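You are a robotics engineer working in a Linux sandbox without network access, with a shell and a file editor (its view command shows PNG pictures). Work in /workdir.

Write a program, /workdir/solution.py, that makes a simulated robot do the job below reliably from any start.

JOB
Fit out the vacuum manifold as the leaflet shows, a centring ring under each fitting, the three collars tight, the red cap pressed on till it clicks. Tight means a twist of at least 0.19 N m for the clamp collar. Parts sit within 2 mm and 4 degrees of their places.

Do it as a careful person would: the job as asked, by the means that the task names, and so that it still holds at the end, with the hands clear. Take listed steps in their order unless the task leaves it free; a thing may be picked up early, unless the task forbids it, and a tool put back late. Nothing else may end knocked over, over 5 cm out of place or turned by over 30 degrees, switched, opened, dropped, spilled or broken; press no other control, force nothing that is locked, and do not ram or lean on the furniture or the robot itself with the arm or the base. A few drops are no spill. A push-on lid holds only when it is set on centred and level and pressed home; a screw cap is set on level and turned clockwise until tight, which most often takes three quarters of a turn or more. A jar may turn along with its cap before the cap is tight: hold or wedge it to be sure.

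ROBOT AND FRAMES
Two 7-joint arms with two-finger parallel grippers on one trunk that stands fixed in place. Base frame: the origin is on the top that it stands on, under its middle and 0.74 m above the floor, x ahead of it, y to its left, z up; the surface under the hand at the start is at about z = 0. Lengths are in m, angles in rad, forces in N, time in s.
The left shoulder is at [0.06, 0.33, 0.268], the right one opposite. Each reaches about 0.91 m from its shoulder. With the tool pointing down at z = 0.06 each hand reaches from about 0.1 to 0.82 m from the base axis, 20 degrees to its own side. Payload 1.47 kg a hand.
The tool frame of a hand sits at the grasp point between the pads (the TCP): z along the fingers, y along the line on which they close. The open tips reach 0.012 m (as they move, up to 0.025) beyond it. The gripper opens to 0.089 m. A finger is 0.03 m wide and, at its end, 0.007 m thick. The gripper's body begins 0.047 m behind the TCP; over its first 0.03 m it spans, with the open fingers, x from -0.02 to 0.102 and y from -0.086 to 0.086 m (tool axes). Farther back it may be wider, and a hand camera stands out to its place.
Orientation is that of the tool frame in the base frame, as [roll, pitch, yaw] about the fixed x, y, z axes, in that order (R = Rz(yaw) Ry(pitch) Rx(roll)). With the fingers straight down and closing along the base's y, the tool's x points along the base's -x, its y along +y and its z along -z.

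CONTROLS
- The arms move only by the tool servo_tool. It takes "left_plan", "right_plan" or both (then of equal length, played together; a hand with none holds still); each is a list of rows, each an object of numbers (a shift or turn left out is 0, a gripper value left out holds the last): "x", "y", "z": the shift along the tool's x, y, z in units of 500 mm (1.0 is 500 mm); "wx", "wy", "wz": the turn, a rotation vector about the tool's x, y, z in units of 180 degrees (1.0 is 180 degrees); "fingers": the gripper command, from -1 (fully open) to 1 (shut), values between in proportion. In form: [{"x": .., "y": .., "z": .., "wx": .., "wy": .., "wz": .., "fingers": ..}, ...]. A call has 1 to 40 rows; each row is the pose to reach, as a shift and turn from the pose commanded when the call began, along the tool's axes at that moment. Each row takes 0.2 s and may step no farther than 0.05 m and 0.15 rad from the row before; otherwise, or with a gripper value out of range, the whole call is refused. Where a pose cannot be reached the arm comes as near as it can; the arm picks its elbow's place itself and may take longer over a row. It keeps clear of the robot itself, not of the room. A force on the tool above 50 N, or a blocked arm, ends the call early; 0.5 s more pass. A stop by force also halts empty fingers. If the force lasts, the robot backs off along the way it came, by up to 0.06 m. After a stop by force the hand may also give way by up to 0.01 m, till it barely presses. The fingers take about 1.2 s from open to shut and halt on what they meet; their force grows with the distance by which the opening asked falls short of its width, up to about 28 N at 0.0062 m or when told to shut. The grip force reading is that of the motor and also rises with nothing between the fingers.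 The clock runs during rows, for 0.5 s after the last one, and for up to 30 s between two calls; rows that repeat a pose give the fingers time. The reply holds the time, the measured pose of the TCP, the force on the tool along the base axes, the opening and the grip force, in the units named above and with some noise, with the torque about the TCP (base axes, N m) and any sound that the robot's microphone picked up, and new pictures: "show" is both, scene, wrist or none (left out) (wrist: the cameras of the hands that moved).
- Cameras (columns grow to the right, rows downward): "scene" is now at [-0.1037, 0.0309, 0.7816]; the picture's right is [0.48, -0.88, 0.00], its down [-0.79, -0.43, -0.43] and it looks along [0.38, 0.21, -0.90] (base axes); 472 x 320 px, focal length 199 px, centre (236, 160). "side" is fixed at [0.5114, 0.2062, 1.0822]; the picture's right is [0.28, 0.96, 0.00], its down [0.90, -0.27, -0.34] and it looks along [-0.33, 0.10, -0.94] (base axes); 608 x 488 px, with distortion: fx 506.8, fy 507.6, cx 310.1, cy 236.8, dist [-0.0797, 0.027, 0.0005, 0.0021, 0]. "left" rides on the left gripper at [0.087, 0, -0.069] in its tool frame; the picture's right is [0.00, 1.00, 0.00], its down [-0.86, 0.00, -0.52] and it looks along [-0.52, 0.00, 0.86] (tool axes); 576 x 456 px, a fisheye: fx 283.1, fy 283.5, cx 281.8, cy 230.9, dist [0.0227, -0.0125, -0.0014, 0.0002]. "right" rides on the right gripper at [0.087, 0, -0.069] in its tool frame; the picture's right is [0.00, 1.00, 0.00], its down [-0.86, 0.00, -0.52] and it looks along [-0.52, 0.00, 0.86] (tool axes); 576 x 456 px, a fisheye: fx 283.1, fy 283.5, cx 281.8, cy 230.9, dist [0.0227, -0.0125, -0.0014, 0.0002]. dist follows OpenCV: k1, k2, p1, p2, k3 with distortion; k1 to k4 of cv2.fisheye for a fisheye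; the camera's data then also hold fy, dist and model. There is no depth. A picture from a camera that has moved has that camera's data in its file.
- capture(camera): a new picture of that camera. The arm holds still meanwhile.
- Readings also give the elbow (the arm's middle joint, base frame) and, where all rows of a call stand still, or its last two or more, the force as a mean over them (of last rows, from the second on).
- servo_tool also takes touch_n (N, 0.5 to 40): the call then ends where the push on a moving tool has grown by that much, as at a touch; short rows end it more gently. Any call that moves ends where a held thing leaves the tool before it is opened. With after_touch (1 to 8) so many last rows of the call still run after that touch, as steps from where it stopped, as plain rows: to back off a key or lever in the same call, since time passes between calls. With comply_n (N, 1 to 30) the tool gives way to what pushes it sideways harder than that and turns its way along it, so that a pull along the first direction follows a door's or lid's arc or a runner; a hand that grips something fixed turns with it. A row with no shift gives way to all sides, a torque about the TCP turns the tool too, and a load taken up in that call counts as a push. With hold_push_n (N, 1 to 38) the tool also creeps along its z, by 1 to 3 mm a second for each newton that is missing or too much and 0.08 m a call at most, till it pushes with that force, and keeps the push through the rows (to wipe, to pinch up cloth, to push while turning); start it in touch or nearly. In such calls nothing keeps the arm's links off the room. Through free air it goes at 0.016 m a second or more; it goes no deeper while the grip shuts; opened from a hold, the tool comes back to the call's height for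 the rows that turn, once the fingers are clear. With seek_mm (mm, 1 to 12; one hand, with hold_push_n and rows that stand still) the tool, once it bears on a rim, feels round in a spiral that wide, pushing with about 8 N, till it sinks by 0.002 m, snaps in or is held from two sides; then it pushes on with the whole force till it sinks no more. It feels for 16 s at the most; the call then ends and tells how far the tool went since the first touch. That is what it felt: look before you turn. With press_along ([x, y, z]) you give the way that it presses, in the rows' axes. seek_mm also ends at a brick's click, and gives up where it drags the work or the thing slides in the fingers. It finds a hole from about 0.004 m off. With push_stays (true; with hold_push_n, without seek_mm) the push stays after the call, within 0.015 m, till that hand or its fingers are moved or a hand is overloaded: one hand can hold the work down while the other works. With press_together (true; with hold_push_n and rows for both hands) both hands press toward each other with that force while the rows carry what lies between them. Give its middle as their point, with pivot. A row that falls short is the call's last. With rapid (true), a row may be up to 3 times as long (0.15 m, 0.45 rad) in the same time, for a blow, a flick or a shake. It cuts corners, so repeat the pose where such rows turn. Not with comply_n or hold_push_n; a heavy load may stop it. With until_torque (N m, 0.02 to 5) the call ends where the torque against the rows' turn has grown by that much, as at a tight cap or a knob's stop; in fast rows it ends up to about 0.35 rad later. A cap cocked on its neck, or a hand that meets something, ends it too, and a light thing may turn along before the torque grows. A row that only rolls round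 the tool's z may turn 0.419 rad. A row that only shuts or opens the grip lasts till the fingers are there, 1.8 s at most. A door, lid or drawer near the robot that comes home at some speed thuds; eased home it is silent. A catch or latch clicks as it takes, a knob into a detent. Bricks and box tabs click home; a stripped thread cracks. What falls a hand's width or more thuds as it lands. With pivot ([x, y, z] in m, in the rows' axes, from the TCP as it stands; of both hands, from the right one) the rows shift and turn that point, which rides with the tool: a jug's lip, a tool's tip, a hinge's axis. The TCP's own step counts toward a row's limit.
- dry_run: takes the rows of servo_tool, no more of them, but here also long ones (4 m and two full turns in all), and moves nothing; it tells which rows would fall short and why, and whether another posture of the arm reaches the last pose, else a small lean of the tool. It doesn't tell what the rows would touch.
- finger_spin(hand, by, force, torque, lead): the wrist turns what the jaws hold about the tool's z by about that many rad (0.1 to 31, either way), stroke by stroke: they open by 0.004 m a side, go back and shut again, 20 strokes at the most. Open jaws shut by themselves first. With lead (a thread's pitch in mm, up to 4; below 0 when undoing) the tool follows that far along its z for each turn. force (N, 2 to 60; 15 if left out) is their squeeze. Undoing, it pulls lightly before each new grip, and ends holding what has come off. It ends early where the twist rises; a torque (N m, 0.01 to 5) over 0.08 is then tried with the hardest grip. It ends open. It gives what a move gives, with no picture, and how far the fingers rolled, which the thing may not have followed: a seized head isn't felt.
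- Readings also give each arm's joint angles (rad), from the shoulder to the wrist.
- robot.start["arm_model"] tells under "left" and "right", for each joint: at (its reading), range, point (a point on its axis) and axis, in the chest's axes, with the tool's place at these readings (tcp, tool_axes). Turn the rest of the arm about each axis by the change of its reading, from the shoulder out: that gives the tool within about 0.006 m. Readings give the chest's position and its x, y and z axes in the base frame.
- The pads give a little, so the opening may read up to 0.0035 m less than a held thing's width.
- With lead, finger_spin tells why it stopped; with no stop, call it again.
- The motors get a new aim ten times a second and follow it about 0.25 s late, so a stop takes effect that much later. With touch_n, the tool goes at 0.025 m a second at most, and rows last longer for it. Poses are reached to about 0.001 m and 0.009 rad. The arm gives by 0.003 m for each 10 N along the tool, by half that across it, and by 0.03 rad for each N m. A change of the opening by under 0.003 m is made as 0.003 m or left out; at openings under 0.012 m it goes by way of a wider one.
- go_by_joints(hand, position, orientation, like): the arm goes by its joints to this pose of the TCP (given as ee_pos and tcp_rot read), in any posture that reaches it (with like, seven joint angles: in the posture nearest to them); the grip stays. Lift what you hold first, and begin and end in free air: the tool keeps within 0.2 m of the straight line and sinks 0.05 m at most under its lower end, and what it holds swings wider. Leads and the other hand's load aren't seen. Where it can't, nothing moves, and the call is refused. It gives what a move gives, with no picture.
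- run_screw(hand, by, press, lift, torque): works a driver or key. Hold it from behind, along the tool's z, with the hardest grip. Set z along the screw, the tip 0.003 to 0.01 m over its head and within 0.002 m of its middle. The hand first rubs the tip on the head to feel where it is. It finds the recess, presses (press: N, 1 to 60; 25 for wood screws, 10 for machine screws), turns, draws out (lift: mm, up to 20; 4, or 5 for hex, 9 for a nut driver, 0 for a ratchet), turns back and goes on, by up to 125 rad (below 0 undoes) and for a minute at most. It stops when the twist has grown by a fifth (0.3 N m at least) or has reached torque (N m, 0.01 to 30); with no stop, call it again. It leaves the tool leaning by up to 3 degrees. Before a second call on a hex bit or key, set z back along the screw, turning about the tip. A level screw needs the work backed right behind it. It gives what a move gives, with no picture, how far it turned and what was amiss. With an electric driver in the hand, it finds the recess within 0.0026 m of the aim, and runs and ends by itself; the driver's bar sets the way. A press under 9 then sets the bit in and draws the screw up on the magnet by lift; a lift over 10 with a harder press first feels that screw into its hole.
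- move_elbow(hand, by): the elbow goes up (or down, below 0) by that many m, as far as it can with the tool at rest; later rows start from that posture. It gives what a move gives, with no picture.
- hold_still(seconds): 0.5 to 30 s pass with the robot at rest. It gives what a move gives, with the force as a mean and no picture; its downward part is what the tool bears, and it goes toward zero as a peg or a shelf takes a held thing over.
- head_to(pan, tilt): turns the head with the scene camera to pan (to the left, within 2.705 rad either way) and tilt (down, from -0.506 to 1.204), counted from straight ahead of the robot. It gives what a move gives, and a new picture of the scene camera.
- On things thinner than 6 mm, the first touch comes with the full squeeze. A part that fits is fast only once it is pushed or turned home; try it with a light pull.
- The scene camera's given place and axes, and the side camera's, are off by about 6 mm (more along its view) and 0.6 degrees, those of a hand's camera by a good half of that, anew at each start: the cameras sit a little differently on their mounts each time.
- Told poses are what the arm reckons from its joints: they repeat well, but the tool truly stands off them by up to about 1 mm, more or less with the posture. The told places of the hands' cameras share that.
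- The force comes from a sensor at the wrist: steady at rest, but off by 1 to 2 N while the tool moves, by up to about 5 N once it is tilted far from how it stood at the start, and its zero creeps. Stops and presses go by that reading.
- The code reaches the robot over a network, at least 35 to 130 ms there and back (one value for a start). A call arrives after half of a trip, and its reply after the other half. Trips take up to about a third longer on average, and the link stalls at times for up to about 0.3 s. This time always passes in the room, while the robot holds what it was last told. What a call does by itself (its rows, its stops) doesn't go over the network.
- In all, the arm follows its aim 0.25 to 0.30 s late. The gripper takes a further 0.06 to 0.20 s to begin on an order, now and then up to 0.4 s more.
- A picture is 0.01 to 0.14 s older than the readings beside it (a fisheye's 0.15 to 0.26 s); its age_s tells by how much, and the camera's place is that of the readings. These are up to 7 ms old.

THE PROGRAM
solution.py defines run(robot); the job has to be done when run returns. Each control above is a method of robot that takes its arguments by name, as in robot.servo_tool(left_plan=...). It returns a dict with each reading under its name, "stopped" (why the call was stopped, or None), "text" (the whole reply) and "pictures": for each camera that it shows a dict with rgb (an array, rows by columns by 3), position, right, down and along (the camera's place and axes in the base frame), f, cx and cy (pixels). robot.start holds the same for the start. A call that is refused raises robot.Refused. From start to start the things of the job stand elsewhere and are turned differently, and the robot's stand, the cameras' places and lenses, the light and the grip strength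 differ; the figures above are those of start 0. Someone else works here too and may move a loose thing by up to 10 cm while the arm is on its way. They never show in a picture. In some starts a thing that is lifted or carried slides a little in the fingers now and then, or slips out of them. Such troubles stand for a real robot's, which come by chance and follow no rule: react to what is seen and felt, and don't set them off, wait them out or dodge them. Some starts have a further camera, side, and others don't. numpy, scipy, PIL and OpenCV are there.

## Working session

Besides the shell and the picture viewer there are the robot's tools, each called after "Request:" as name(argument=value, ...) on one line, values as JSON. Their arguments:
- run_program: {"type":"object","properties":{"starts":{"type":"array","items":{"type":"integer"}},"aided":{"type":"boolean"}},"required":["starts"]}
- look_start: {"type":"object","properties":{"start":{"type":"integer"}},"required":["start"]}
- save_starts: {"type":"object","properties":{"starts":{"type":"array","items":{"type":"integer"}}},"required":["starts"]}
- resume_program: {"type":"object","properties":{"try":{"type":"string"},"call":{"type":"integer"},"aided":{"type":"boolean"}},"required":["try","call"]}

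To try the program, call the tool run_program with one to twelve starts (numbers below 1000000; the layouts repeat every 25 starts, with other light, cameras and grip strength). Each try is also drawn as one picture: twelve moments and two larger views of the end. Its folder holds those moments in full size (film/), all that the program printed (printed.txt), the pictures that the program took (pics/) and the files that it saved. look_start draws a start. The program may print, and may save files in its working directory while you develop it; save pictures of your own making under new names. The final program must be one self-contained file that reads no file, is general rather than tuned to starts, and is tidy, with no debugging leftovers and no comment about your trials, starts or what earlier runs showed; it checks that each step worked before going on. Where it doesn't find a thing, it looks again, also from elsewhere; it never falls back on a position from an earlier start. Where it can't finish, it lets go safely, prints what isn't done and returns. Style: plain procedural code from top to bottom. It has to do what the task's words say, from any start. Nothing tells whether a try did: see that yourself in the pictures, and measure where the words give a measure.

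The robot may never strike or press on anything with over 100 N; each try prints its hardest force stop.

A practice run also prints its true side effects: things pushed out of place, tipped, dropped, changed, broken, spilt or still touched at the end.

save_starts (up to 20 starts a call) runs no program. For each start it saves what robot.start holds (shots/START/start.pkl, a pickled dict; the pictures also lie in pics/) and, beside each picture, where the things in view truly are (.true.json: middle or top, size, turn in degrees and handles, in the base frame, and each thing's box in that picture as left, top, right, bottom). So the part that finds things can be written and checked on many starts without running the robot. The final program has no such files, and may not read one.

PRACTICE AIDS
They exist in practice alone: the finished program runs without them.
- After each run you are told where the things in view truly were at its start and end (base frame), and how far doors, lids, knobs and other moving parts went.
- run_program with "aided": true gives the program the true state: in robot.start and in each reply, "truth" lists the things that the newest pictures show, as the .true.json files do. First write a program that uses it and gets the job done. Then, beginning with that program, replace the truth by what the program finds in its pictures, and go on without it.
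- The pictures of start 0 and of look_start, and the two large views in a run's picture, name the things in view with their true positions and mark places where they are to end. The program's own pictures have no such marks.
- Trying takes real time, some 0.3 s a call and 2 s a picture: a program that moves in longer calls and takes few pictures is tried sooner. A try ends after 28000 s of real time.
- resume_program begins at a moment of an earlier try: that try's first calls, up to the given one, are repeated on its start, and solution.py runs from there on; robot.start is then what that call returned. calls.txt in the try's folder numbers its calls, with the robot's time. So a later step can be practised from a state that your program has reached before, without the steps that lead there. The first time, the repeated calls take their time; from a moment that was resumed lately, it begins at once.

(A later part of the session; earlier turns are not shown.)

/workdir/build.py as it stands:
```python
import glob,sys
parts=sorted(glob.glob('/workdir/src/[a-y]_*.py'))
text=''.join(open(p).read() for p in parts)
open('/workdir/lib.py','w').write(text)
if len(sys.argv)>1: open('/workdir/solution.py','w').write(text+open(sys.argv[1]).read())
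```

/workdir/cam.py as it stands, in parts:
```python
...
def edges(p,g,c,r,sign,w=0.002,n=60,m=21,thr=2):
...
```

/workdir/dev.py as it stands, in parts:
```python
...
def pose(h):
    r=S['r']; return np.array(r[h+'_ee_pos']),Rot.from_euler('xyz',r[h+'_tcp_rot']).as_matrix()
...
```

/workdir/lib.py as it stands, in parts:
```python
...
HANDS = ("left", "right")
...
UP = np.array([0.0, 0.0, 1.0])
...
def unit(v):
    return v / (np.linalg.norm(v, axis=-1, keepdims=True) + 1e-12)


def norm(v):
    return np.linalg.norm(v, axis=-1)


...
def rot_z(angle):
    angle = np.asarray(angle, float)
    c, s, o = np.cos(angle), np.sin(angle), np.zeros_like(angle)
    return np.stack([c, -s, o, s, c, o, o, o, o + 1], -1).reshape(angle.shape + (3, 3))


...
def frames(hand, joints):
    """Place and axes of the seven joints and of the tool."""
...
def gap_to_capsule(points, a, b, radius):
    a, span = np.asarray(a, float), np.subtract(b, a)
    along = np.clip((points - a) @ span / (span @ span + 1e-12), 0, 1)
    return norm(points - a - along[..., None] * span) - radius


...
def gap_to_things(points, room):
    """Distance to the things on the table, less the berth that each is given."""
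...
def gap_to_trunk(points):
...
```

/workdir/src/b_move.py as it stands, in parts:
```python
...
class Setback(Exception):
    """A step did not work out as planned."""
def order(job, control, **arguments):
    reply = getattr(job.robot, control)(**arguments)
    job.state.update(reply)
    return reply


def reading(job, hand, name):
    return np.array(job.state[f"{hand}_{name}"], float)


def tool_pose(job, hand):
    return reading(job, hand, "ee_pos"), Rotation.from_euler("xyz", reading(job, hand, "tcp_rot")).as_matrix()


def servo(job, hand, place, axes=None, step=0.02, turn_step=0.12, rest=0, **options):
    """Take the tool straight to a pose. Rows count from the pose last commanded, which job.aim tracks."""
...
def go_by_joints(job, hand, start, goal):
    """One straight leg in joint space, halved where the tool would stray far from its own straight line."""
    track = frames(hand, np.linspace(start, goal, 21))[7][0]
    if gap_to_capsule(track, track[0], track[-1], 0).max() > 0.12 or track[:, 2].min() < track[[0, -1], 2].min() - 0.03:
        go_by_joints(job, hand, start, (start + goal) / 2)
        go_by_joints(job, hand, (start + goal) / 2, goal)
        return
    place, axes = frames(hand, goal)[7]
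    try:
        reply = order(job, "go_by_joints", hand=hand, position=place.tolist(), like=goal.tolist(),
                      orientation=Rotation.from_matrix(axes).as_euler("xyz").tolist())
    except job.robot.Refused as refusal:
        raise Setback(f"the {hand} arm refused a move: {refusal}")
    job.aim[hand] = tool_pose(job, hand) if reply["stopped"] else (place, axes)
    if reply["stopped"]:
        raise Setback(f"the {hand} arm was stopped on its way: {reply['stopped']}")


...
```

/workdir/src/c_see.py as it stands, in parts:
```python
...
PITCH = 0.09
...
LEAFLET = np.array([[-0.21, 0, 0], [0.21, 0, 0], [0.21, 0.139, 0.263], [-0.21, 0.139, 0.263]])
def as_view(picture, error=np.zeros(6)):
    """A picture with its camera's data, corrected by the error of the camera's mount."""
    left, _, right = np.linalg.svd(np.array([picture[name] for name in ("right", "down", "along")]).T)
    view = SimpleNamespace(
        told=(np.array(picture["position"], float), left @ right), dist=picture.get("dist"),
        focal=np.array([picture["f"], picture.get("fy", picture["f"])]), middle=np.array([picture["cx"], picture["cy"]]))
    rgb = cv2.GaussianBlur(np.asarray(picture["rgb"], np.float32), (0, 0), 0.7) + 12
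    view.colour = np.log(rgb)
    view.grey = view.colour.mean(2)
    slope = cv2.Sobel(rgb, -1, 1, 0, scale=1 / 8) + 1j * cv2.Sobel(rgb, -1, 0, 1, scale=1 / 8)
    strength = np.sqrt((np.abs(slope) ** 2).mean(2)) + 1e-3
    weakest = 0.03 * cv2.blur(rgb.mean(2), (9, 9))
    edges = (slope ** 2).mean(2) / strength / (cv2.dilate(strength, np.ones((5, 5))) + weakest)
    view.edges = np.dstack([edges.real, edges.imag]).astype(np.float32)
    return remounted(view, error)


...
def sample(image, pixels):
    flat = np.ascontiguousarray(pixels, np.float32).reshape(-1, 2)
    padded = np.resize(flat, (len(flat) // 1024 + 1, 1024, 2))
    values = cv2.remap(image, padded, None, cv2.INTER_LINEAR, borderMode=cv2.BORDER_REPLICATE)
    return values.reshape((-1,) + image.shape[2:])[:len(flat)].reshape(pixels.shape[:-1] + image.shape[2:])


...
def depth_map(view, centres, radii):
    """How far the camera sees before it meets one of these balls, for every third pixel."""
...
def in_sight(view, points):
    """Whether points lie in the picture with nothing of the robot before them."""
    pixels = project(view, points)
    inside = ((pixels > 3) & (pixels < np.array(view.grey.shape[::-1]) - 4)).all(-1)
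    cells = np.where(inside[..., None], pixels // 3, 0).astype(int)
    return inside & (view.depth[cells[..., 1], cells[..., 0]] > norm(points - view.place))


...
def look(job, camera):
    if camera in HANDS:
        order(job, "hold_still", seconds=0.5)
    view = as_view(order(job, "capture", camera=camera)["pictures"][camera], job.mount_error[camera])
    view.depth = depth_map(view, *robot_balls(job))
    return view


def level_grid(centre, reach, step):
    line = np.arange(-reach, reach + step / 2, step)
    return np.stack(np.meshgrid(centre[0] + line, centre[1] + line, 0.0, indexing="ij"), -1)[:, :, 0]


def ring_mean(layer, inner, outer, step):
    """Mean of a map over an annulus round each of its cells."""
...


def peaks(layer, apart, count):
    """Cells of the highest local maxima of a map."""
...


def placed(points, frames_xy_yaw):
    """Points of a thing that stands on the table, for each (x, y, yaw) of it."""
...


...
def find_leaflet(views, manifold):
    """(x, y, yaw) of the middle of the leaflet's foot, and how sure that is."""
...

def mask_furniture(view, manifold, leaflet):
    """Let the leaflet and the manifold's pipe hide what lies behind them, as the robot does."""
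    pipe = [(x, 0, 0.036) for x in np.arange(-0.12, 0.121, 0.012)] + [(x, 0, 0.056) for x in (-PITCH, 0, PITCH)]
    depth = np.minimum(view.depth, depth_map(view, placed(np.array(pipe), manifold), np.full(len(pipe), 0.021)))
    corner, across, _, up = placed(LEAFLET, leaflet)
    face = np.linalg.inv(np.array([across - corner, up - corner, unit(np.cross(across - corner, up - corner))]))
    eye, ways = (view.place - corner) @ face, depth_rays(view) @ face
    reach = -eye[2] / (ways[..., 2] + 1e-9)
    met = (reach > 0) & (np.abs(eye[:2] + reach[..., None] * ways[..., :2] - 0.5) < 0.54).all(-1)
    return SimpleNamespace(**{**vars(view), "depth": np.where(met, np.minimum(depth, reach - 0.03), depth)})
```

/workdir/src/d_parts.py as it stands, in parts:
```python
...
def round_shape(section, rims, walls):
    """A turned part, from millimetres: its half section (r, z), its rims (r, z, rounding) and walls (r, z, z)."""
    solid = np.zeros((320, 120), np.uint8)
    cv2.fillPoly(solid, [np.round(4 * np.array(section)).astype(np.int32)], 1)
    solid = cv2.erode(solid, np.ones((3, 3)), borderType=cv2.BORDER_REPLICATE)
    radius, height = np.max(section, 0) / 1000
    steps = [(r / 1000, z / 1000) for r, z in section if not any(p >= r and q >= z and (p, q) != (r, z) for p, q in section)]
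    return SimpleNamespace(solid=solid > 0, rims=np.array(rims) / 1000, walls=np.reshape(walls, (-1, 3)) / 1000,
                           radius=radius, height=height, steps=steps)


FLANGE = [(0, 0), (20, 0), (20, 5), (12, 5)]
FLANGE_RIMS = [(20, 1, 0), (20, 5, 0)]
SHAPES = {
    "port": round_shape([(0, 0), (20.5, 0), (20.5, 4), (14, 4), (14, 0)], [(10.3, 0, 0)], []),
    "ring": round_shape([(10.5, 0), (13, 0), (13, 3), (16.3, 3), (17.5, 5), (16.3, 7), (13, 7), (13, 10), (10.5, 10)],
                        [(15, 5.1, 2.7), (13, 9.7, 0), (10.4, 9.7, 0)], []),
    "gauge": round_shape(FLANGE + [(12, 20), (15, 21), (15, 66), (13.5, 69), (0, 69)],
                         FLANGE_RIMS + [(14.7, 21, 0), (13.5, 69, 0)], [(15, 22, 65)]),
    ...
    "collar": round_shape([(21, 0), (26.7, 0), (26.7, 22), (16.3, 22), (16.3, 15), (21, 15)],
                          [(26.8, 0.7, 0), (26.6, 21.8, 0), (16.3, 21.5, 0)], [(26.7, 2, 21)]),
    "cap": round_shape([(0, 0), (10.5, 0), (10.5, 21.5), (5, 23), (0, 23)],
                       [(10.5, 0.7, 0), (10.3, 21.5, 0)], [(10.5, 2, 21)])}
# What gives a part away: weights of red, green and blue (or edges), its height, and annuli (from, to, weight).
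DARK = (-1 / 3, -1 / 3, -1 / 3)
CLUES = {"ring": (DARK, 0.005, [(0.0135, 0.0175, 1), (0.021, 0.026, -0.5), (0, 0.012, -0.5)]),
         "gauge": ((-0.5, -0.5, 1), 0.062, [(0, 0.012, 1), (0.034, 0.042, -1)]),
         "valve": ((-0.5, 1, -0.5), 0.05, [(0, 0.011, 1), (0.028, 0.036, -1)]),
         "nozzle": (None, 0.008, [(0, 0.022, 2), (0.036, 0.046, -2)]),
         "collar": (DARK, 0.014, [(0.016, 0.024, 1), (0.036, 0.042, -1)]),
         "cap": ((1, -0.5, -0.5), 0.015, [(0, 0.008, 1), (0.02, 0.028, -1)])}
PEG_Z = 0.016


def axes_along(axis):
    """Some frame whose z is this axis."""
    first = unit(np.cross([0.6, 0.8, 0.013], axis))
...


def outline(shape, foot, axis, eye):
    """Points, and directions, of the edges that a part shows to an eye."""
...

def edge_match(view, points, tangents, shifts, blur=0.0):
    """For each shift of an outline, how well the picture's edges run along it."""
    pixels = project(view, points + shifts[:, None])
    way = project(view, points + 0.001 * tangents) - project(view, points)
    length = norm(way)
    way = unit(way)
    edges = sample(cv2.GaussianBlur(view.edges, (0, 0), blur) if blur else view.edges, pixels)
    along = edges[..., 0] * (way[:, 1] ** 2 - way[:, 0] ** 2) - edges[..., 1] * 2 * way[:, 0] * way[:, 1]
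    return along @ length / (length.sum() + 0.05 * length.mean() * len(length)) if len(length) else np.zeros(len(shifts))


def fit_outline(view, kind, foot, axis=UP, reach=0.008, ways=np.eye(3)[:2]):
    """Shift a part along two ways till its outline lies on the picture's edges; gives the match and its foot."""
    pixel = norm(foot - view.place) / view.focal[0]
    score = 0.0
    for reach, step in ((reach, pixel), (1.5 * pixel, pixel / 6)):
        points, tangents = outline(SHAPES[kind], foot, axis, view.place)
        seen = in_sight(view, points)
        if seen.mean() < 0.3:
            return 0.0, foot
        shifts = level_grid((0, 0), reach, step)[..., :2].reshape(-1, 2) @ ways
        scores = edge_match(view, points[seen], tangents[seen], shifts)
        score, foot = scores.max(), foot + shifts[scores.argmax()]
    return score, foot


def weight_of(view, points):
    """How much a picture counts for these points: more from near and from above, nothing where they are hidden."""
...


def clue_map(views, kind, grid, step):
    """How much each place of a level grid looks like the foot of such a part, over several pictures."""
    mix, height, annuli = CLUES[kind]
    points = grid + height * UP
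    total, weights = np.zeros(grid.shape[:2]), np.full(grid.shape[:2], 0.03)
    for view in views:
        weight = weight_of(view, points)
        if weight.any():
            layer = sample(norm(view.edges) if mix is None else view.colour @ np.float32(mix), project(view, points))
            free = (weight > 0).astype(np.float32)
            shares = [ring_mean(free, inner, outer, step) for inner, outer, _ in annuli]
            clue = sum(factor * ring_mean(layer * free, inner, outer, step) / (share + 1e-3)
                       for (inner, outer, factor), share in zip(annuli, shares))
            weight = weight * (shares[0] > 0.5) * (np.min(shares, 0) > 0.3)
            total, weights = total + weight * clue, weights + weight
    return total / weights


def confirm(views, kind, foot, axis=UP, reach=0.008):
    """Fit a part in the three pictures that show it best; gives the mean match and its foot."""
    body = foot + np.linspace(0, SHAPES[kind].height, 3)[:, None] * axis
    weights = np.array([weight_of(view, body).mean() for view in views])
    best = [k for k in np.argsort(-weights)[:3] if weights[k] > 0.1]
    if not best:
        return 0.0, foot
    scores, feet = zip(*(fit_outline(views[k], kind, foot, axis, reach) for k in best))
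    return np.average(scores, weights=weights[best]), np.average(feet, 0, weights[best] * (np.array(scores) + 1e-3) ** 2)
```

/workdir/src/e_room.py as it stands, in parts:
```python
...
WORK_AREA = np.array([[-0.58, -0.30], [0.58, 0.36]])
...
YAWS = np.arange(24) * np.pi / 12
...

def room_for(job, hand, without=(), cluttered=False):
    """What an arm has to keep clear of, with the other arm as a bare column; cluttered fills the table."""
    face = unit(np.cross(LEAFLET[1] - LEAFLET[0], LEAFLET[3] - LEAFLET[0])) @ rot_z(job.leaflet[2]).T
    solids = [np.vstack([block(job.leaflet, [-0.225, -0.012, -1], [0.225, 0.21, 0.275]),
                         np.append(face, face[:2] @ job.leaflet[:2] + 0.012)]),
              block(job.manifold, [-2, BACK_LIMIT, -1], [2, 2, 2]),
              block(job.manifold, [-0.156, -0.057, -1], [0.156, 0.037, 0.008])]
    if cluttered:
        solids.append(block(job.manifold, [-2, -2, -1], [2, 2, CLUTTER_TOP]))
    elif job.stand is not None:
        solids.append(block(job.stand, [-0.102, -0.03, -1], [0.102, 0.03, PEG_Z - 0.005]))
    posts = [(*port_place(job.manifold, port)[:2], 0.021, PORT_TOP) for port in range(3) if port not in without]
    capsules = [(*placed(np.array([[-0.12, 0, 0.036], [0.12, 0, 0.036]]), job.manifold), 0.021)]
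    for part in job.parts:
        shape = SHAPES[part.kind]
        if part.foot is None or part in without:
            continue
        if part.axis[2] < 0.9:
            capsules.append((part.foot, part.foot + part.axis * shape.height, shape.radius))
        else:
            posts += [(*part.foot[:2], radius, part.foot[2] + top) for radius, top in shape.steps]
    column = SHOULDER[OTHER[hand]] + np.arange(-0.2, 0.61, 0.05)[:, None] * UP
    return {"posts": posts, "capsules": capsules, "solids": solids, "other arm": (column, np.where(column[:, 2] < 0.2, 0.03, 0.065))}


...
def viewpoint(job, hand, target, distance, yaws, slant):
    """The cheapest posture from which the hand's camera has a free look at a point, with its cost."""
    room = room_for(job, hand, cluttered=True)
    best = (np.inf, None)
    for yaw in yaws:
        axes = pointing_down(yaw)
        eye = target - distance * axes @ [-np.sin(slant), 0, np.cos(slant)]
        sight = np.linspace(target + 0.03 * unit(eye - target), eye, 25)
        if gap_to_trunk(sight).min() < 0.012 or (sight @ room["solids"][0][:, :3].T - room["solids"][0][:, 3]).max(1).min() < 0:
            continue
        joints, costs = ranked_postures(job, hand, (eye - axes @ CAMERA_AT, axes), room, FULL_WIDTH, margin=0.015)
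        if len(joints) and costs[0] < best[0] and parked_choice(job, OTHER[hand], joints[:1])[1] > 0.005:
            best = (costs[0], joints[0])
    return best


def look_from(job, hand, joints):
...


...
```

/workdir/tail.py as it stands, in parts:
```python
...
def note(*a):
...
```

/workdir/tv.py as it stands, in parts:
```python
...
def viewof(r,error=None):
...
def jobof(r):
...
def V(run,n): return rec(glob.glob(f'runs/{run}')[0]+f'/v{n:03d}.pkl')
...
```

```bash
cd /workdir && python3 - <<'EOF'
def sub(p,a,b):
    p='/workdir/src/'+p;s=open(p).read();assert a in s,(p,a);open(p,'w').write(s.replace(a,b))
sub('b_move.py','''    """One straight leg in joint space, halved where the tool would stray far from its own straight line."""
    track = frames(hand, np.linspace(start, goal, 21))[7][0]
    if gap_to_capsule(track, track[0], track[-1], 0).max() > 0.12 or track[:, 2].min() < track[[0, -1], 2].min() - 0.03:
        go_by_joints(job, hand, start, (start + goal) / 2)
        go_by_joints(job, hand, (start + goal) / 2, goal)
        return
    place, axes = frames(hand, goal)[7]
    try:
        reply = order(job, "go_by_joints", hand=hand, position=place.tolist(), like=goal.tolist(),
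                      orientation=Rotation.from_matrix(axes).as_euler("xyz").tolist())
    except job.robot.Refused as refusal:
        raise Setback(f"the {hand} arm refused a move: {refusal}")
    job.aim[hand] = tool_pose(job, hand) if reply["stopped"] else (place, axes)
    if reply["stopped"]:
        raise Setback(f"the {hand} arm was stopped on its way: {reply['stopped']}")
''','''    """One straight leg in joint space; halved where the tool would stray far, or where the robot refuses it."""
    track = frames(hand, np.linspace(start, goal, 21))[7][0]
    place, axes = frames(hand, goal)[7]
    reply = None
    if gap_to_capsule(track, track[0], track[-1], 0).max() < 0.12 and track[:, 2].min() > track[[0, -1], 2].min() - 0.03:
        try:
            reply = order(job, "go_by_joints", hand=hand, position=place.tolist(), like=goal.tolist(),
                          orientation=Rotation.from_matrix(axes).as_euler("xyz").tolist())
            job.aim[hand] = tool_pose(job, hand) if reply["stopped"] else (place, axes)
        except job.robot.Refused:
            note("<<refused", hand, start.round(2).tolist(), goal.round(2).tolist(), ">>")
            reply = servo(job, hand, place, axes) if norm(goal - start) < 0.3 else None
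    if reply is None:
        go_by_joints(job, hand, start, (start + goal) / 2)
        go_by_joints(job, hand, (start + goal) / 2, goal)
    elif reply["stopped"]:
        raise Setback(f"the {hand} arm {reply['stopped']}")
''')
sub('c_see.py','''def mask_furniture(view, manifold, leaflet):
    """Let the leaflet and the manifold's pipe hide what lies behind them, as the robot does."""
    pipe = [(x, 0, 0.036) for x in np.arange(-0.12, 0.121, 0.012)] + [(x, 0, 0.056) for x in (-PITCH, 0, PITCH)]
    depth = np.minimum(view.depth, depth_map(view, placed(np.array(pipe), manifold), np.full(len(pipe), 0.021)))
    corner, across, _, up = placed(LEAFLET, leaflet)
''','''def mask_furniture(job, view):
    """Let the leaflet and the manifold with its parts hide what lies behind them, as the robot does."""
    pipe = [(x, 0, 0.036) for x in np.arange(-0.12, 0.121, 0.012)] + [(x, 0, 0.056) for x in (-PITCH, 0, PITCH)]
    balls = [(*centre, 0.021) for centre in placed(np.array(pipe), job.manifold)]
    balls += [(*part.foot + (top - radius / 3) * UP, radius) for part in job.parts if part.port is not None
              for radius, top in SHAPES[part.kind].steps]
    depth = np.minimum(view.depth, depth_map(view, np.array(balls)[:, :3], np.array(balls)[:, 3]))
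    corner, across, _, up = placed(LEAFLET, job.leaflet)
''')
sub('c_see.py','''    view.edges = np.dstack([edges.real, edges.imag]).astype(np.float32)
''','''    view.edges = np.dstack([edges.real, edges.imag]).astype(np.float32)
    view.soft_edges = cv2.GaussianBlur(view.edges, (0, 0), 1.5)
''')
sub('d_parts.py','radius=radius, height=height, steps=steps)','radius=radius, height=height, steps=steps, section=np.array(section) / 1000)')
sub('d_parts.py','FLANGE_RIMS = [(20, 1, 0), (20, 5, 0)]','FLANGE_RIMS = [(20, 1, 0), (20, 5, 0), (14, 0, 0)]')
sub('d_parts.py','[(15, 5.1, 2.7), (13, 9.7, 0), (10.4, 9.7, 0)]','[(15, 5.1, 2.7), (13, 9.7, 0), (10.4, 9.7, 0)]')
sub('d_parts.py','[(26.8, 0.7, 0), (26.6, 21.8, 0), (16.3, 21.5, 0)]','[(26.8, 0.7, 0), (26.6, 21.8, 0), (16.3, 21.5, 0), (21, 0.3, 0), (16.3, 15.3, 0)]')
sub('d_parts.py','''    "cap": round_shape([(0, 0), (10.5, 0), (10.5, 21.5), (5, 23), (0, 23)],
                       [(10.5, 0.7, 0), (10.3, 21.5, 0)], [(10.5, 2, 21)])}''','''    "cap": round_shape([(0, 0), (10.5, 0), (10.5, 21.5), (5, 23), (0, 23)],
                       [(10.5, 0.5, 0), (10.3, 21.5, 0), (7.4, 0, 0)], [(10.5, 2, 21)]),
    "clamped nozzle": round_shape([(0, 0), (26.7, 0), (26.7, 11), (12, 11), (12, 26), (6.3, 31), (6.1, 54.3), (0, 54.3)],
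                                  [(26.6, 10.8, 0), (12, 26, 0), (6.5, 30.5, 0), (6.1, 54.3, 0)], [(12, 12, 25), (6.5, 32, 52)])}''')
sub('d_parts.py','''def edge_match(view, points, tangents, shifts, blur=0.0):
    """For each shift of an outline, how well the picture's edges run along it."""''','''def edge_match(view, points, tangents, shifts, soft=False):
    """For each shift of an outline, how well the picture's edges run along it; and its length in pixels."""''')
sub('d_parts.py','''sample(cv2.GaussianBlur(view.edges, (0, 0), blur) if blur else view.edges, pixels)''','sample(view.soft_edges if soft else view.edges, pixels)')
sub('d_parts.py','''    return along @ length / (length.sum() + 0.05 * length.mean() * len(length)) if len(length) else np.zeros(len(shifts))''','''    return along @ length / (1.05 * length.sum() + 1e-6), 1.6 * length.sum()''')
sub('d_parts.py','scores = edge_match(view, points[seen], tangents[seen], shifts)','scores, _ = edge_match(view, points[seen], tangents[seen], shifts)')
sub('d_parts.py','''def clue_map(views, kind, grid, step):
    """How much each place of a level grid looks like the foot of such a part, over several pictures."""
    mix, height, annuli = CLUES[kind]
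    points = grid + height * UP
''','''def clue_map(views, kind, points, step):
    """How much each place of a level grid looks like such a part, over several pictures."""
    mix, _, annuli = CLUES[kind]
    grid = points
''')
sub('d_parts.py','''    grid = points
    total, weights = np.zeros(grid.shape[:2]), np.full(grid.shape[:2], 0.03)''','''    total, weights = np.zeros(points.shape[:2]), np.full(points.shape[:2], 0.03)''')
sub('d_parts.py','if weights[k] > 0.1]','if weights[k] > max(0.1, weights.max() / 3)]')
open('/workdir/src/d_parts.py','a').write('''

def rest_height(kind, axis):
    """Height of a part's foot over the surface on which it rests with this axis."""
    radius, z = SHAPES[kind].section.T
    return (radius * norm(axis[:2]) - z * axis[2]).max()


def likely_axes(kind):
    size = max(SHAPES[kind].radius, SHAPES[kind].height / 2)
    axes = []
    for tilt in TILTS[kind]:
        count = 1 + int(2 * np.pi * np.sin(tilt) * size / 0.006)
        axes += list(rot_z(np.arange(count) * 2 * np.pi / count) @ [np.sin(tilt), 0, np.cos(tilt)])
    return axes


def evidence(view, kind, middle, axis, shifts, soft=False):
    """For each shift of a part, the length of edges in a picture that it explains, less those that are missing."""
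    points, tangents = outline(SHAPES[kind], middle - axis * SHAPES[kind].height / 2, axis, view.place)
    seen = np.flatnonzero(in_sight(view, points))[::2 if soft else 1]
    if len(seen) < 10:
        return np.zeros(len(shifts))
    match, length = edge_match(view, points[seen], tangents[seen], shifts, soft)
    return (match - (0.12 if soft else 0.2)) * length


def polish(views, kind, middle, axis):
    """Move and tip a part till it fits several pictures best; gives the evidence, its middle and its axis."""
    cube = np.array(list(itertools.product((0, -1, 1), repeat=3)))
    size = max(SHAPES[kind].radius, SHAPES[kind].height / 2)
    for step in (0.003, 0.002, 0.002, 0.001, 0.001, 0.001, 0.0005, 0.0005):
        axes = unit(axis + np.array([[0, 0], [1, 0], [-1, 0], [0, 1], [0, -1]]) @ axes_along(axis).T[:2] * step / size)
        scores = np.array([sum(evidence(view, kind, middle, tipped, step * cube, step > 0.001) for view in views) for tipped in axes])
        best = np.unravel_index(scores.argmax(), scores.shape)
        axis, middle = axes[best[0]], middle + step * cube[best[1]]
    return scores.max(), middle, axis


def pose_in(views, kind, spot, reach):
    """The pose (match, foot, axis) in which a part that has fallen near a spot fits some pictures best."""
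    half, trials = SHAPES[kind].height / 2, []
    for axis in likely_axes(kind):
        middle = spot + (rest_height(kind, axis) + half * axis[2]) * UP
        total, normal, moment = 0.0, 0.02 * np.outer(UP, UP), 0.02 * middle[2] * UP
        for view in views:
            shifts = level_grid((0, 0), reach, 2 * norm(middle - view.place) / view.focal[0]).reshape(-1, 3)
            scores = evidence(view, kind, middle, axis, shifts, soft=True)
            seen_at = middle + shifts[scores.argmax()]
            across = np.eye(3) - np.outer(unit(seen_at - view.place), unit(seen_at - view.place))
            total, normal, moment = total + scores.max(), normal + across, moment + across @ seen_at
        trials.append((total, np.linalg.solve(normal, moment), axis))
    starts = [trial[1:] for trial in sorted(trials, key=lambda trial: -trial[0])[:2 * len(views)]]
    starts += [(middle, -axis) for middle, axis in starts[:2] if kind in ("cap", "collar")]
    _, middle, axis = max((polish(views, kind, *start) for start in starts), key=lambda found: found[0])
    match = np.mean([fit_outline(view, kind, middle - half * axis, axis, reach=0.001)[0] for view in views])
    if kind == "ring" and axis[2] < 0:
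        axis = -axis
    if abs(axis[2]) > 0.99:
        axis = np.sign(axis[2]) * UP
    return match, middle - half * axis, axis
''')
sub('d_parts.py','PEG_Z = 0.016\n','''PEG_Z = 0.016
# Angles from upright at which a fallen part may come to rest.
TILTS = {"ring": (0, 0.35, 0.7, 1.1, 1.5), "gauge": (0, 1.65), "valve": (0, 1.7), "nozzle": (0, 1.85),
         "collar": (0, 0.35, np.pi / 2, np.pi - 0.35, np.pi), "cap": (0, np.pi / 2, np.pi)}
''')
sub('d_parts.py','int(2 * np.pi * np.sin(tilt) * size / 0.006)','int(2 * np.pi * abs(np.sin(tilt)) * size / 0.006)')
sub('e_room.py','''        if part.axis[2] < 0.9:
            capsules.append((part.foot, part.foot + part.axis * shape.height, shape.radius))''','''        if part.axis[2] < 0.9:
            capsules += [(ball[:3], ball[:3], ball[3]) for ball in part_balls(part.kind, part.foot, part.axis)]''')
sub('e_room.py','''def room_for(''','''def part_balls(kind, foot, axis):
    """Balls (x, y, z, radius) that cover a part."""
    shape, balls = SHAPES[kind], []
    for z in np.linspace(0.006, shape.height - 0.004, 1 + int(shape.height / 0.018)):
        radius = max(r for r, top in shape.steps if top > z - 0.005)
        ring = rot_z(np.arange(6) * np.pi / 3) @ [max(radius - 0.007, 0), 0, z]
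        balls.append(np.c_[foot + ring @ axes_along(axis).T, np.full(6, 0.008)])
    return np.vstack(balls)


def room_for(''')
sub('e_room.py','''    """The cheapest posture from which the hand's camera has a free look at a point, with its cost."""''','''    """The cheapest posture from which the hand's camera has a free look at a point, with its cost."""''')
sub('e_room.py','''        if gap_to_trunk(sight).min() < 0.012 or (sight @ room["solids"][0][:, :3].T - room["solids"][0][:, 3]).max(1).min() < 0:
            continue''','''        if min(gap_to_trunk(sight[1:]).min() - 0.01, gap_to_things(sight, {**room, "posts": [], "solids": room["solids"][:1]}).min()) < 0:
            continue''')
EOF
cat > src/f_find.py <<'EOF'


# ---------------------------------------------------------------- finding the parts

KIT = ["collar"] * 3 + ["gauge", "valve", "cap"] + ["ring"] * 3 + ["nozzle"]
# The least clue and the least match of the outline with which a part counts as found.
LEAST = {"ring": (0.3, 0.38), "gauge": (0.25, 0.25), "valve": (0.2, 0.25), "nozzle": (0.03, 0.26),
         "collar": (0.45, 0.28), "cap": (0.45, 0.3)}
GRID_STEP = 0.003


class Part:
    """A part's kind, the middle of its foot (None while it is held or lost), its axis, and the port it sits on."""

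    def __init__(self, kind):
        self.kind, self.foot, self.axis, self.port = kind, None, UP, None
        self.fallen = self.fast = False


def work_grid(job, step=GRID_STEP):
    lines = (np.arange(low, high, step) for low, high in WORK_AREA.T)
    cells = np.stack(np.meshgrid(*lines, 0.0, indexing="ij"), -1)[:, :, 0]
    return placed(cells.reshape(-1, 3), job.manifold).reshape(cells.shape)


def free_table(job, points, without=(), height=0.007):
    """How far places on the table are from the furniture, the robot's trunk and the known parts."""
    room = room_for(job, "left", list(without) + [0, 1, 2] + [part for part in job.parts if part.port is not None])
    room["solids"] = room["solids"][:3]
    points = points * [1, 1, 0] + height * UP
    return np.minimum(gap_to_things(points, room), gap_to_trunk(points))


def best_apart(found):
    found.sort(key=lambda sighting: -sighting[0])
    return [(match, foot) for k, (match, foot) in enumerate(found) if all(norm(foot - better) > 0.03 for _, better in found[:k])]


def sightings(job, views, kind, grid, without=()):
    """Places (match, foot) on a grid where pictures may show a standing part of this kind, the likeliest first."""
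    free = free_table(job, grid, without) > SHAPES[kind].radius - 0.006
    found = []
    for level in (PEG_Z, 0.0) if kind == "ring" else (0.0,):
        clues = clue_map(views, kind, grid + (level + CLUES[kind][1]) * UP, GRID_STEP) * free
        cells = peaks(clues * (clues > LEAST[kind][0]), 7, 20 if kind == "nozzle" else 5)
        found += [confirm(views, kind, foot + level * UP, reach=0.012) for foot in grid[cells]]
    return best_apart(found)


def fallen_sightings(job, views, kind, grid, promise):
    """Places (match, middle) where pictures may show a part of this kind in any pose, the likeliest first."""
    free = free_table(job, grid, height=0.012) > 0.004
    clues = np.max([clue_map(views, kind, grid + height * UP, GRID_STEP) for height in (0.016, CLUES[kind][1])], 0)
    found = []
    for spot in grid[peaks(clues * free * (clues > 0.35 * LEAST[kind][0]) * promise ** 0.25, 11, 8 if kind == "nozzle" else 3)]:
        view = max(views, key=lambda view: weight_of(view, spot + 0.02 * UP))
        match, foot, axis = pose_in([view], kind, spot, 0.025)
        found.append((match, (foot + axis * SHAPES[kind].height / 2) * [1, 1, 0]))
    return best_apart(found)


def note_stand(job):
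    rings = np.array([part.foot for part in job.parts if part.kind == "ring" and part.foot[2] > 0.01])
    if len(rings) == 3:
        along = np.linalg.svd(rings - rings.mean(0))[2][0]
        job.stand = np.append(rings.mean(0)[:2], np.arctan2(along[1], along[0]))


def look_at(job, target, distance, yaws=YAWS[::2], slants=(0.3, 0.7)):
    """A picture of a place from whichever hand gets there best, or None."""
    for slant in slants:
        _, joints, hand = min(((*viewpoint(job, hand, target, distance, yaws, slant), hand) for hand in HANDS),
                              key=lambda option: option[0])
        if joints is not None:
            return mask_furniture(job, look_from(job, hand, joints))
    return None


def inspect(job, part, spot):
    """Look closely at a spot from two sides, and take the part as found if it fits there in some pose."""
    views = [look_at(job, spot + 0.01 * UP, 0.19, slants=(0.45, 0.2)) or look_at(job, spot, 0.28)]
    if not views[0]:
        return
    facing = np.arctan2(*(spot - views[0].place)[1::-1])
    for turns in ((2.6, 3.14, -2.6), (2.0, 1.5, -1.5, -2.0), (1.0, -1.0)):
        if not views[1:]:
            views += filter(None, [look_at(job, spot + 0.01 * UP, 0.19, facing + np.array(turns), (0.45, 0.2))])
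    match, foot, axis = pose_in(views, part.kind, spot, 0.025)
    note("inspect %.2f" % match, 1000 * foot, 10 * axis)
    middle = foot + axis * SHAPES[part.kind].height / 2
    if match > LEAST[part.kind][1] and free_table(job, middle, height=middle[2]) > 0:
        foot[2] = max(foot[2], rest_height(part.kind, axis))
        if foot[2] < rest_height(part.kind, axis) + 0.0025:
            foot[2] = rest_height(part.kind, axis)
        part.foot, part.axis, part.fallen = foot, axis, False


def lost_parts(job):
    return [part for part in job.parts if part.foot is None]


def take_stock(job, views, grid, promise, thorough):
    """Accept the missing parts that pictures show well; gives (part, spot) for those that need a closer look."""
    hunches = []
    for kind in dict.fromkeys(part.kind for part in lost_parts(job)):
        lost = [part for part in lost_parts(job) if part.kind == kind]
        if thorough or any(part.fallen for part in lost):
            hunches += [(lost[0], spot) for match, spot in fallen_sightings(job, views, kind, grid, promise) if match > 0.2]
            continue
        for match, foot in sightings(job, views, kind, grid):
            if lost and match > LEAST[kind][1] and max(weight_of(view, foot + 0.02 * UP) for view in views) > 0.35:
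                lost[0].axis, lost.pop(0).foot = UP, foot
            elif lost and match > 0.17:
                hunches.append((lost[0], foot * [1, 1, 0]))
    return hunches


def search(job, views, near=None):
    """Look about till no part is missing: near a place at first, if one is given, or else over the whole table."""
    grid = work_grid(job)
    promise = 1.0 if near is None else 0.03 + np.exp(-(norm(grid - near * [1, 1, 0]) / 0.12) ** 2)
    promise = promise * (free_table(job, grid, height=0.012) > 0.004)
    followed = []
    for count in range(20):
        seen = sum((weight_of(view, grid + 0.02 * UP) for view in views), np.zeros(grid.shape[:2]))
        need = ring_mean(promise * np.exp(-seen / 0.4), 0, 0.05, GRID_STEP) * (promise > 0)
        if views and (near is not None or count > 5 or need.max() < 0.5):
            hunches = take_stock(job, views, grid, promise, count > 10)
            for part, spot in [hunch for hunch in hunches if all(norm(hunch[1] - old) > 0.025 for old in followed)][:2]:
                if part.foot is None:
                    followed.append(spot)
                    inspect(job, part, spot)
            if not lost_parts(job):
                return
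        target = grid[np.unravel_index(need.argmax(), need.shape)]
        promise = promise * (1 - 0.9 * np.exp(-(norm(grid - target) / 0.06) ** 2))
        views = views + list(filter(None, [look_at(job, target, 0.3)]))
    raise Setback("not found: " + ", ".join(part.kind for part in lost_parts(job)))


def refit(view, part):
    """Fit a part again in a close picture, also at other heights or upside down; gives the match, foot and axis."""
    match, foot = fit_outline(view, part.kind, part.foot, part.axis, reach=0.012)
    best = (match, foot, part.axis)
    if part.kind == "ring" and part.axis[2] == 1 and part.foot[2] < 0.03:
        for level in (0.0, PEG_Z):
            match, foot = fit_outline(view, "ring", np.append(part.foot[:2], level), reach=0.018)
            best = (match, foot, UP) if match > best[0] + 0.03 else best
    if part.kind in ("cap", "collar") and abs(part.axis[2]) == 1:
        middle = foot + part.axis * SHAPES[part.kind].height / 2
        shifts = level_grid((0, 0), 0.0016, 0.0004).reshape(-1, 3)
        kept, flipped = (evidence(view, part.kind, middle, axis, shifts).max() for axis in (part.axis, -part.axis))
        if flipped > 1.1 * kept > 0:
            best = (match, 2 * middle - foot, -part.axis)
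    return best


def recheck(job, view, target):
    """Find a part and its neighbours again in a close picture; True if all still stand as they stood."""
    loose = [part for part in job.parts if part.port is None]
    before = {part: part.foot for part in loose}
    unsure = [part for part in loose if part is not target
              and fit_outline(view, part.kind, part.foot, part.axis)[0] < 0.75 * LEAST[part.kind][1]]
    match, foot, axis = refit(view, target)
    note("hover %.2f" % match, 1000 * (foot - target.foot))
    if match > 0.85 * LEAST[target.kind][1]:
        target.foot, target.axis = foot, axis
    else:
        target.foot = None
    grid = level_grid(before[target], 0.13, GRID_STEP)
    for kind in dict.fromkeys(part.kind for part in unsure):
        for match, foot in sightings(job, [view], kind, grid, unsure):
            movers = [part for part in unsure if part.kind == kind and norm(part.foot - foot) < 0.13]
            if movers and match > LEAST[kind][1] + 0.06 and (target.foot is not None or kind != target.kind):
                part = min(movers, key=lambda mover: norm(mover.foot - foot))
                part.foot, part.axis = foot, UP
                unsure.remove(part)
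    if target.foot is None:
        search(job, [view], before[target])
        return False
    return all(norm(part.foot - before[part]) < 0.006 for part in loose)


def find_furniture(job):
    """Find the manifold and the leaflet with the head's camera, turning the head and the arms if need be."""
    pan, tilt = job.state["head pan, tilt"]
    views = []
    for more_pan, swing in itertools.product((0.0, -0.5, 0.5), (0.0, 0.9)):
        if views:
            order(job, "head_to", pan=float(pan + more_pan), tilt=float(tilt))
            for hand in HANDS if swing else ():
                joints = reading(job, hand, "joint angles")
                go_by_joints(job, hand, joints, np.append(joints[0] - swing * np.sign(joints[0]), joints[1:]))
        views.append(look(job, "scene"))
        sure, job.manifold = max(map(find_manifold, views), key=lambda found: found[0])
        if sure > 0.9:
            sure, job.leaflet = max((find_leaflet([view], job.manifold) for view in views), key=lambda found: found[0])
            if sure > 0.45:
                return
    raise Setback("the manifold and the leaflet were not found")
EOF
python3 build.py; cat > t16.py <<'EOF'
from tv import *
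for run,ns in (('017_start8',(78,74,49,83)),('017_start1',(66,70,52)),('017_start3',(48,55,69)),('017_start0',(48,69)),('017_start5',(28,24))):
  for n in ns:
    r=V(run,n)
    if 'recheck' not in str(r['tag']) and 'take' not in r['tag']: print(run,n,r['tag']);continue
    v=viewof(r);job=jobof(r);tcp=np.array(r['state'][r['camera']+'_ee_pos'])
    p=min((p for p in job.parts if p.port is None),key=lambda p:norm((p.foot-tcp)[:2]));t0=time.time()
    m,f,a=refit(v,p);mid=f+a*SHAPES[p.kind].height/2;sh=level_grid((0,0),0.0016,0.0004).reshape(-1,3)
    print(run,n,p.kind,'%.2f'%m,f,a[2],[int(evidence(v,p.kind,mid,x,sh).max()) for x in (UP,-UP)],end=' | ');t0=time.time()
    m,f,a=pose_in([v],p.kind,f*[1,1,0]+0.01*np.array([1,1,0]),0.025);print('%.2f'%m,f,a.round(2),'%.1fs'%(time.time()-t0))
EOF
python3 t16.py
```

```text
017_start8 78 cap 0.62 [ 0.3616 -0.0496  0.023 ] -1.0 [54, 84] | 0.68 [ 0.3624 -0.0493  0.0235] [-0. -0. -1.] 0.3s
017_start8 74 cap 0.69 [0.2614 0.0399 0.    ] 1.0 [64, 51] | 0.69 [0.2621 0.0401 0.0015] [0. 0. 1.] 0.3s
017_start8 49 collar 0.51 [0.3694 0.1507 0.    ] 1.0 [150, 43] | 0.51 [0.3697 0.1504 0.0005] [0. 0. 1.] 1.2s
017_start8 83 cap 0.55 [0.1874 0.1121 0.1535] -1.0 [49, 78] | 0.35 [0.196  0.1182 0.0054] [0.74 0.67 0.01] 0.2s
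017_start1 66 collar 0.56 [ 0.5335 -0.3663  0.    ] 1.0 [172, 57] | 0.57 [ 0.5334 -0.3664  0.    ] [0. 0. 1.] 1.2s
017_start1 70 collar 0.55 [ 0.5324 -0.3685  0.    ] 1.0 [166, 58] | 0.55 [ 0.5323 -0.3685 -0.    ] [0. 0. 1.] 1.2s
017_start1 52 collar 0.53 [ 0.4146 -0.3192  0.    ] 1.0 [159, 42] | 0.54 [ 0.4144 -0.3193 -0.0005] [0. 0. 1.] 1.1s
017_start3 48 collar 0.50 [0.3457 0.1557 0.    ] 1.0 [141, 50] | 0.50 [0.3461 0.1557 0.0005] [0. 0. 1.] 1.1s
017_start3 55 collar 0.52 [0.2037 0.0052 0.    ] 1.0 [153, 36] | 0.53 [ 0.2037  0.0047 -0.001 ] [0. 0. 1.] 1.1s
017_start3 69 cap 0.70 [0.0974 0.0014 0.    ] 1.0 [64, 63] | 0.71 [ 0.0967  0.0012 -0.001 ] [0. 0. 1.] 0.3s
017_start0 48 collar 0.53 [0.3424 0.3242 0.    ] 1.0 [155, 63] | 0.53 [0.3424 0.3243 0.0005] [0. 0. 1.] 1.1s
017_start0 69 cap 0.67 [0.3401 0.2161 0.    ] 1.0 [60, 53] | 0.67 [ 0.3393  0.2158 -0.002 ] [0. 0. 1.] 0.3s
017_start5 28 ring 0.72 [0.342  0.0773 0.    ] 1.0 [133, 8] | 0.71 [0.3424 0.0773 0.0012] [0. 0. 1.] 0.6s
017_start5 24 ring 0.78 [0.4961 0.3594 0.016 ] 1.0 [162, 16] | 0.76 [0.494  0.3581 0.0117] [0. 0. 1.] 0.6s
```

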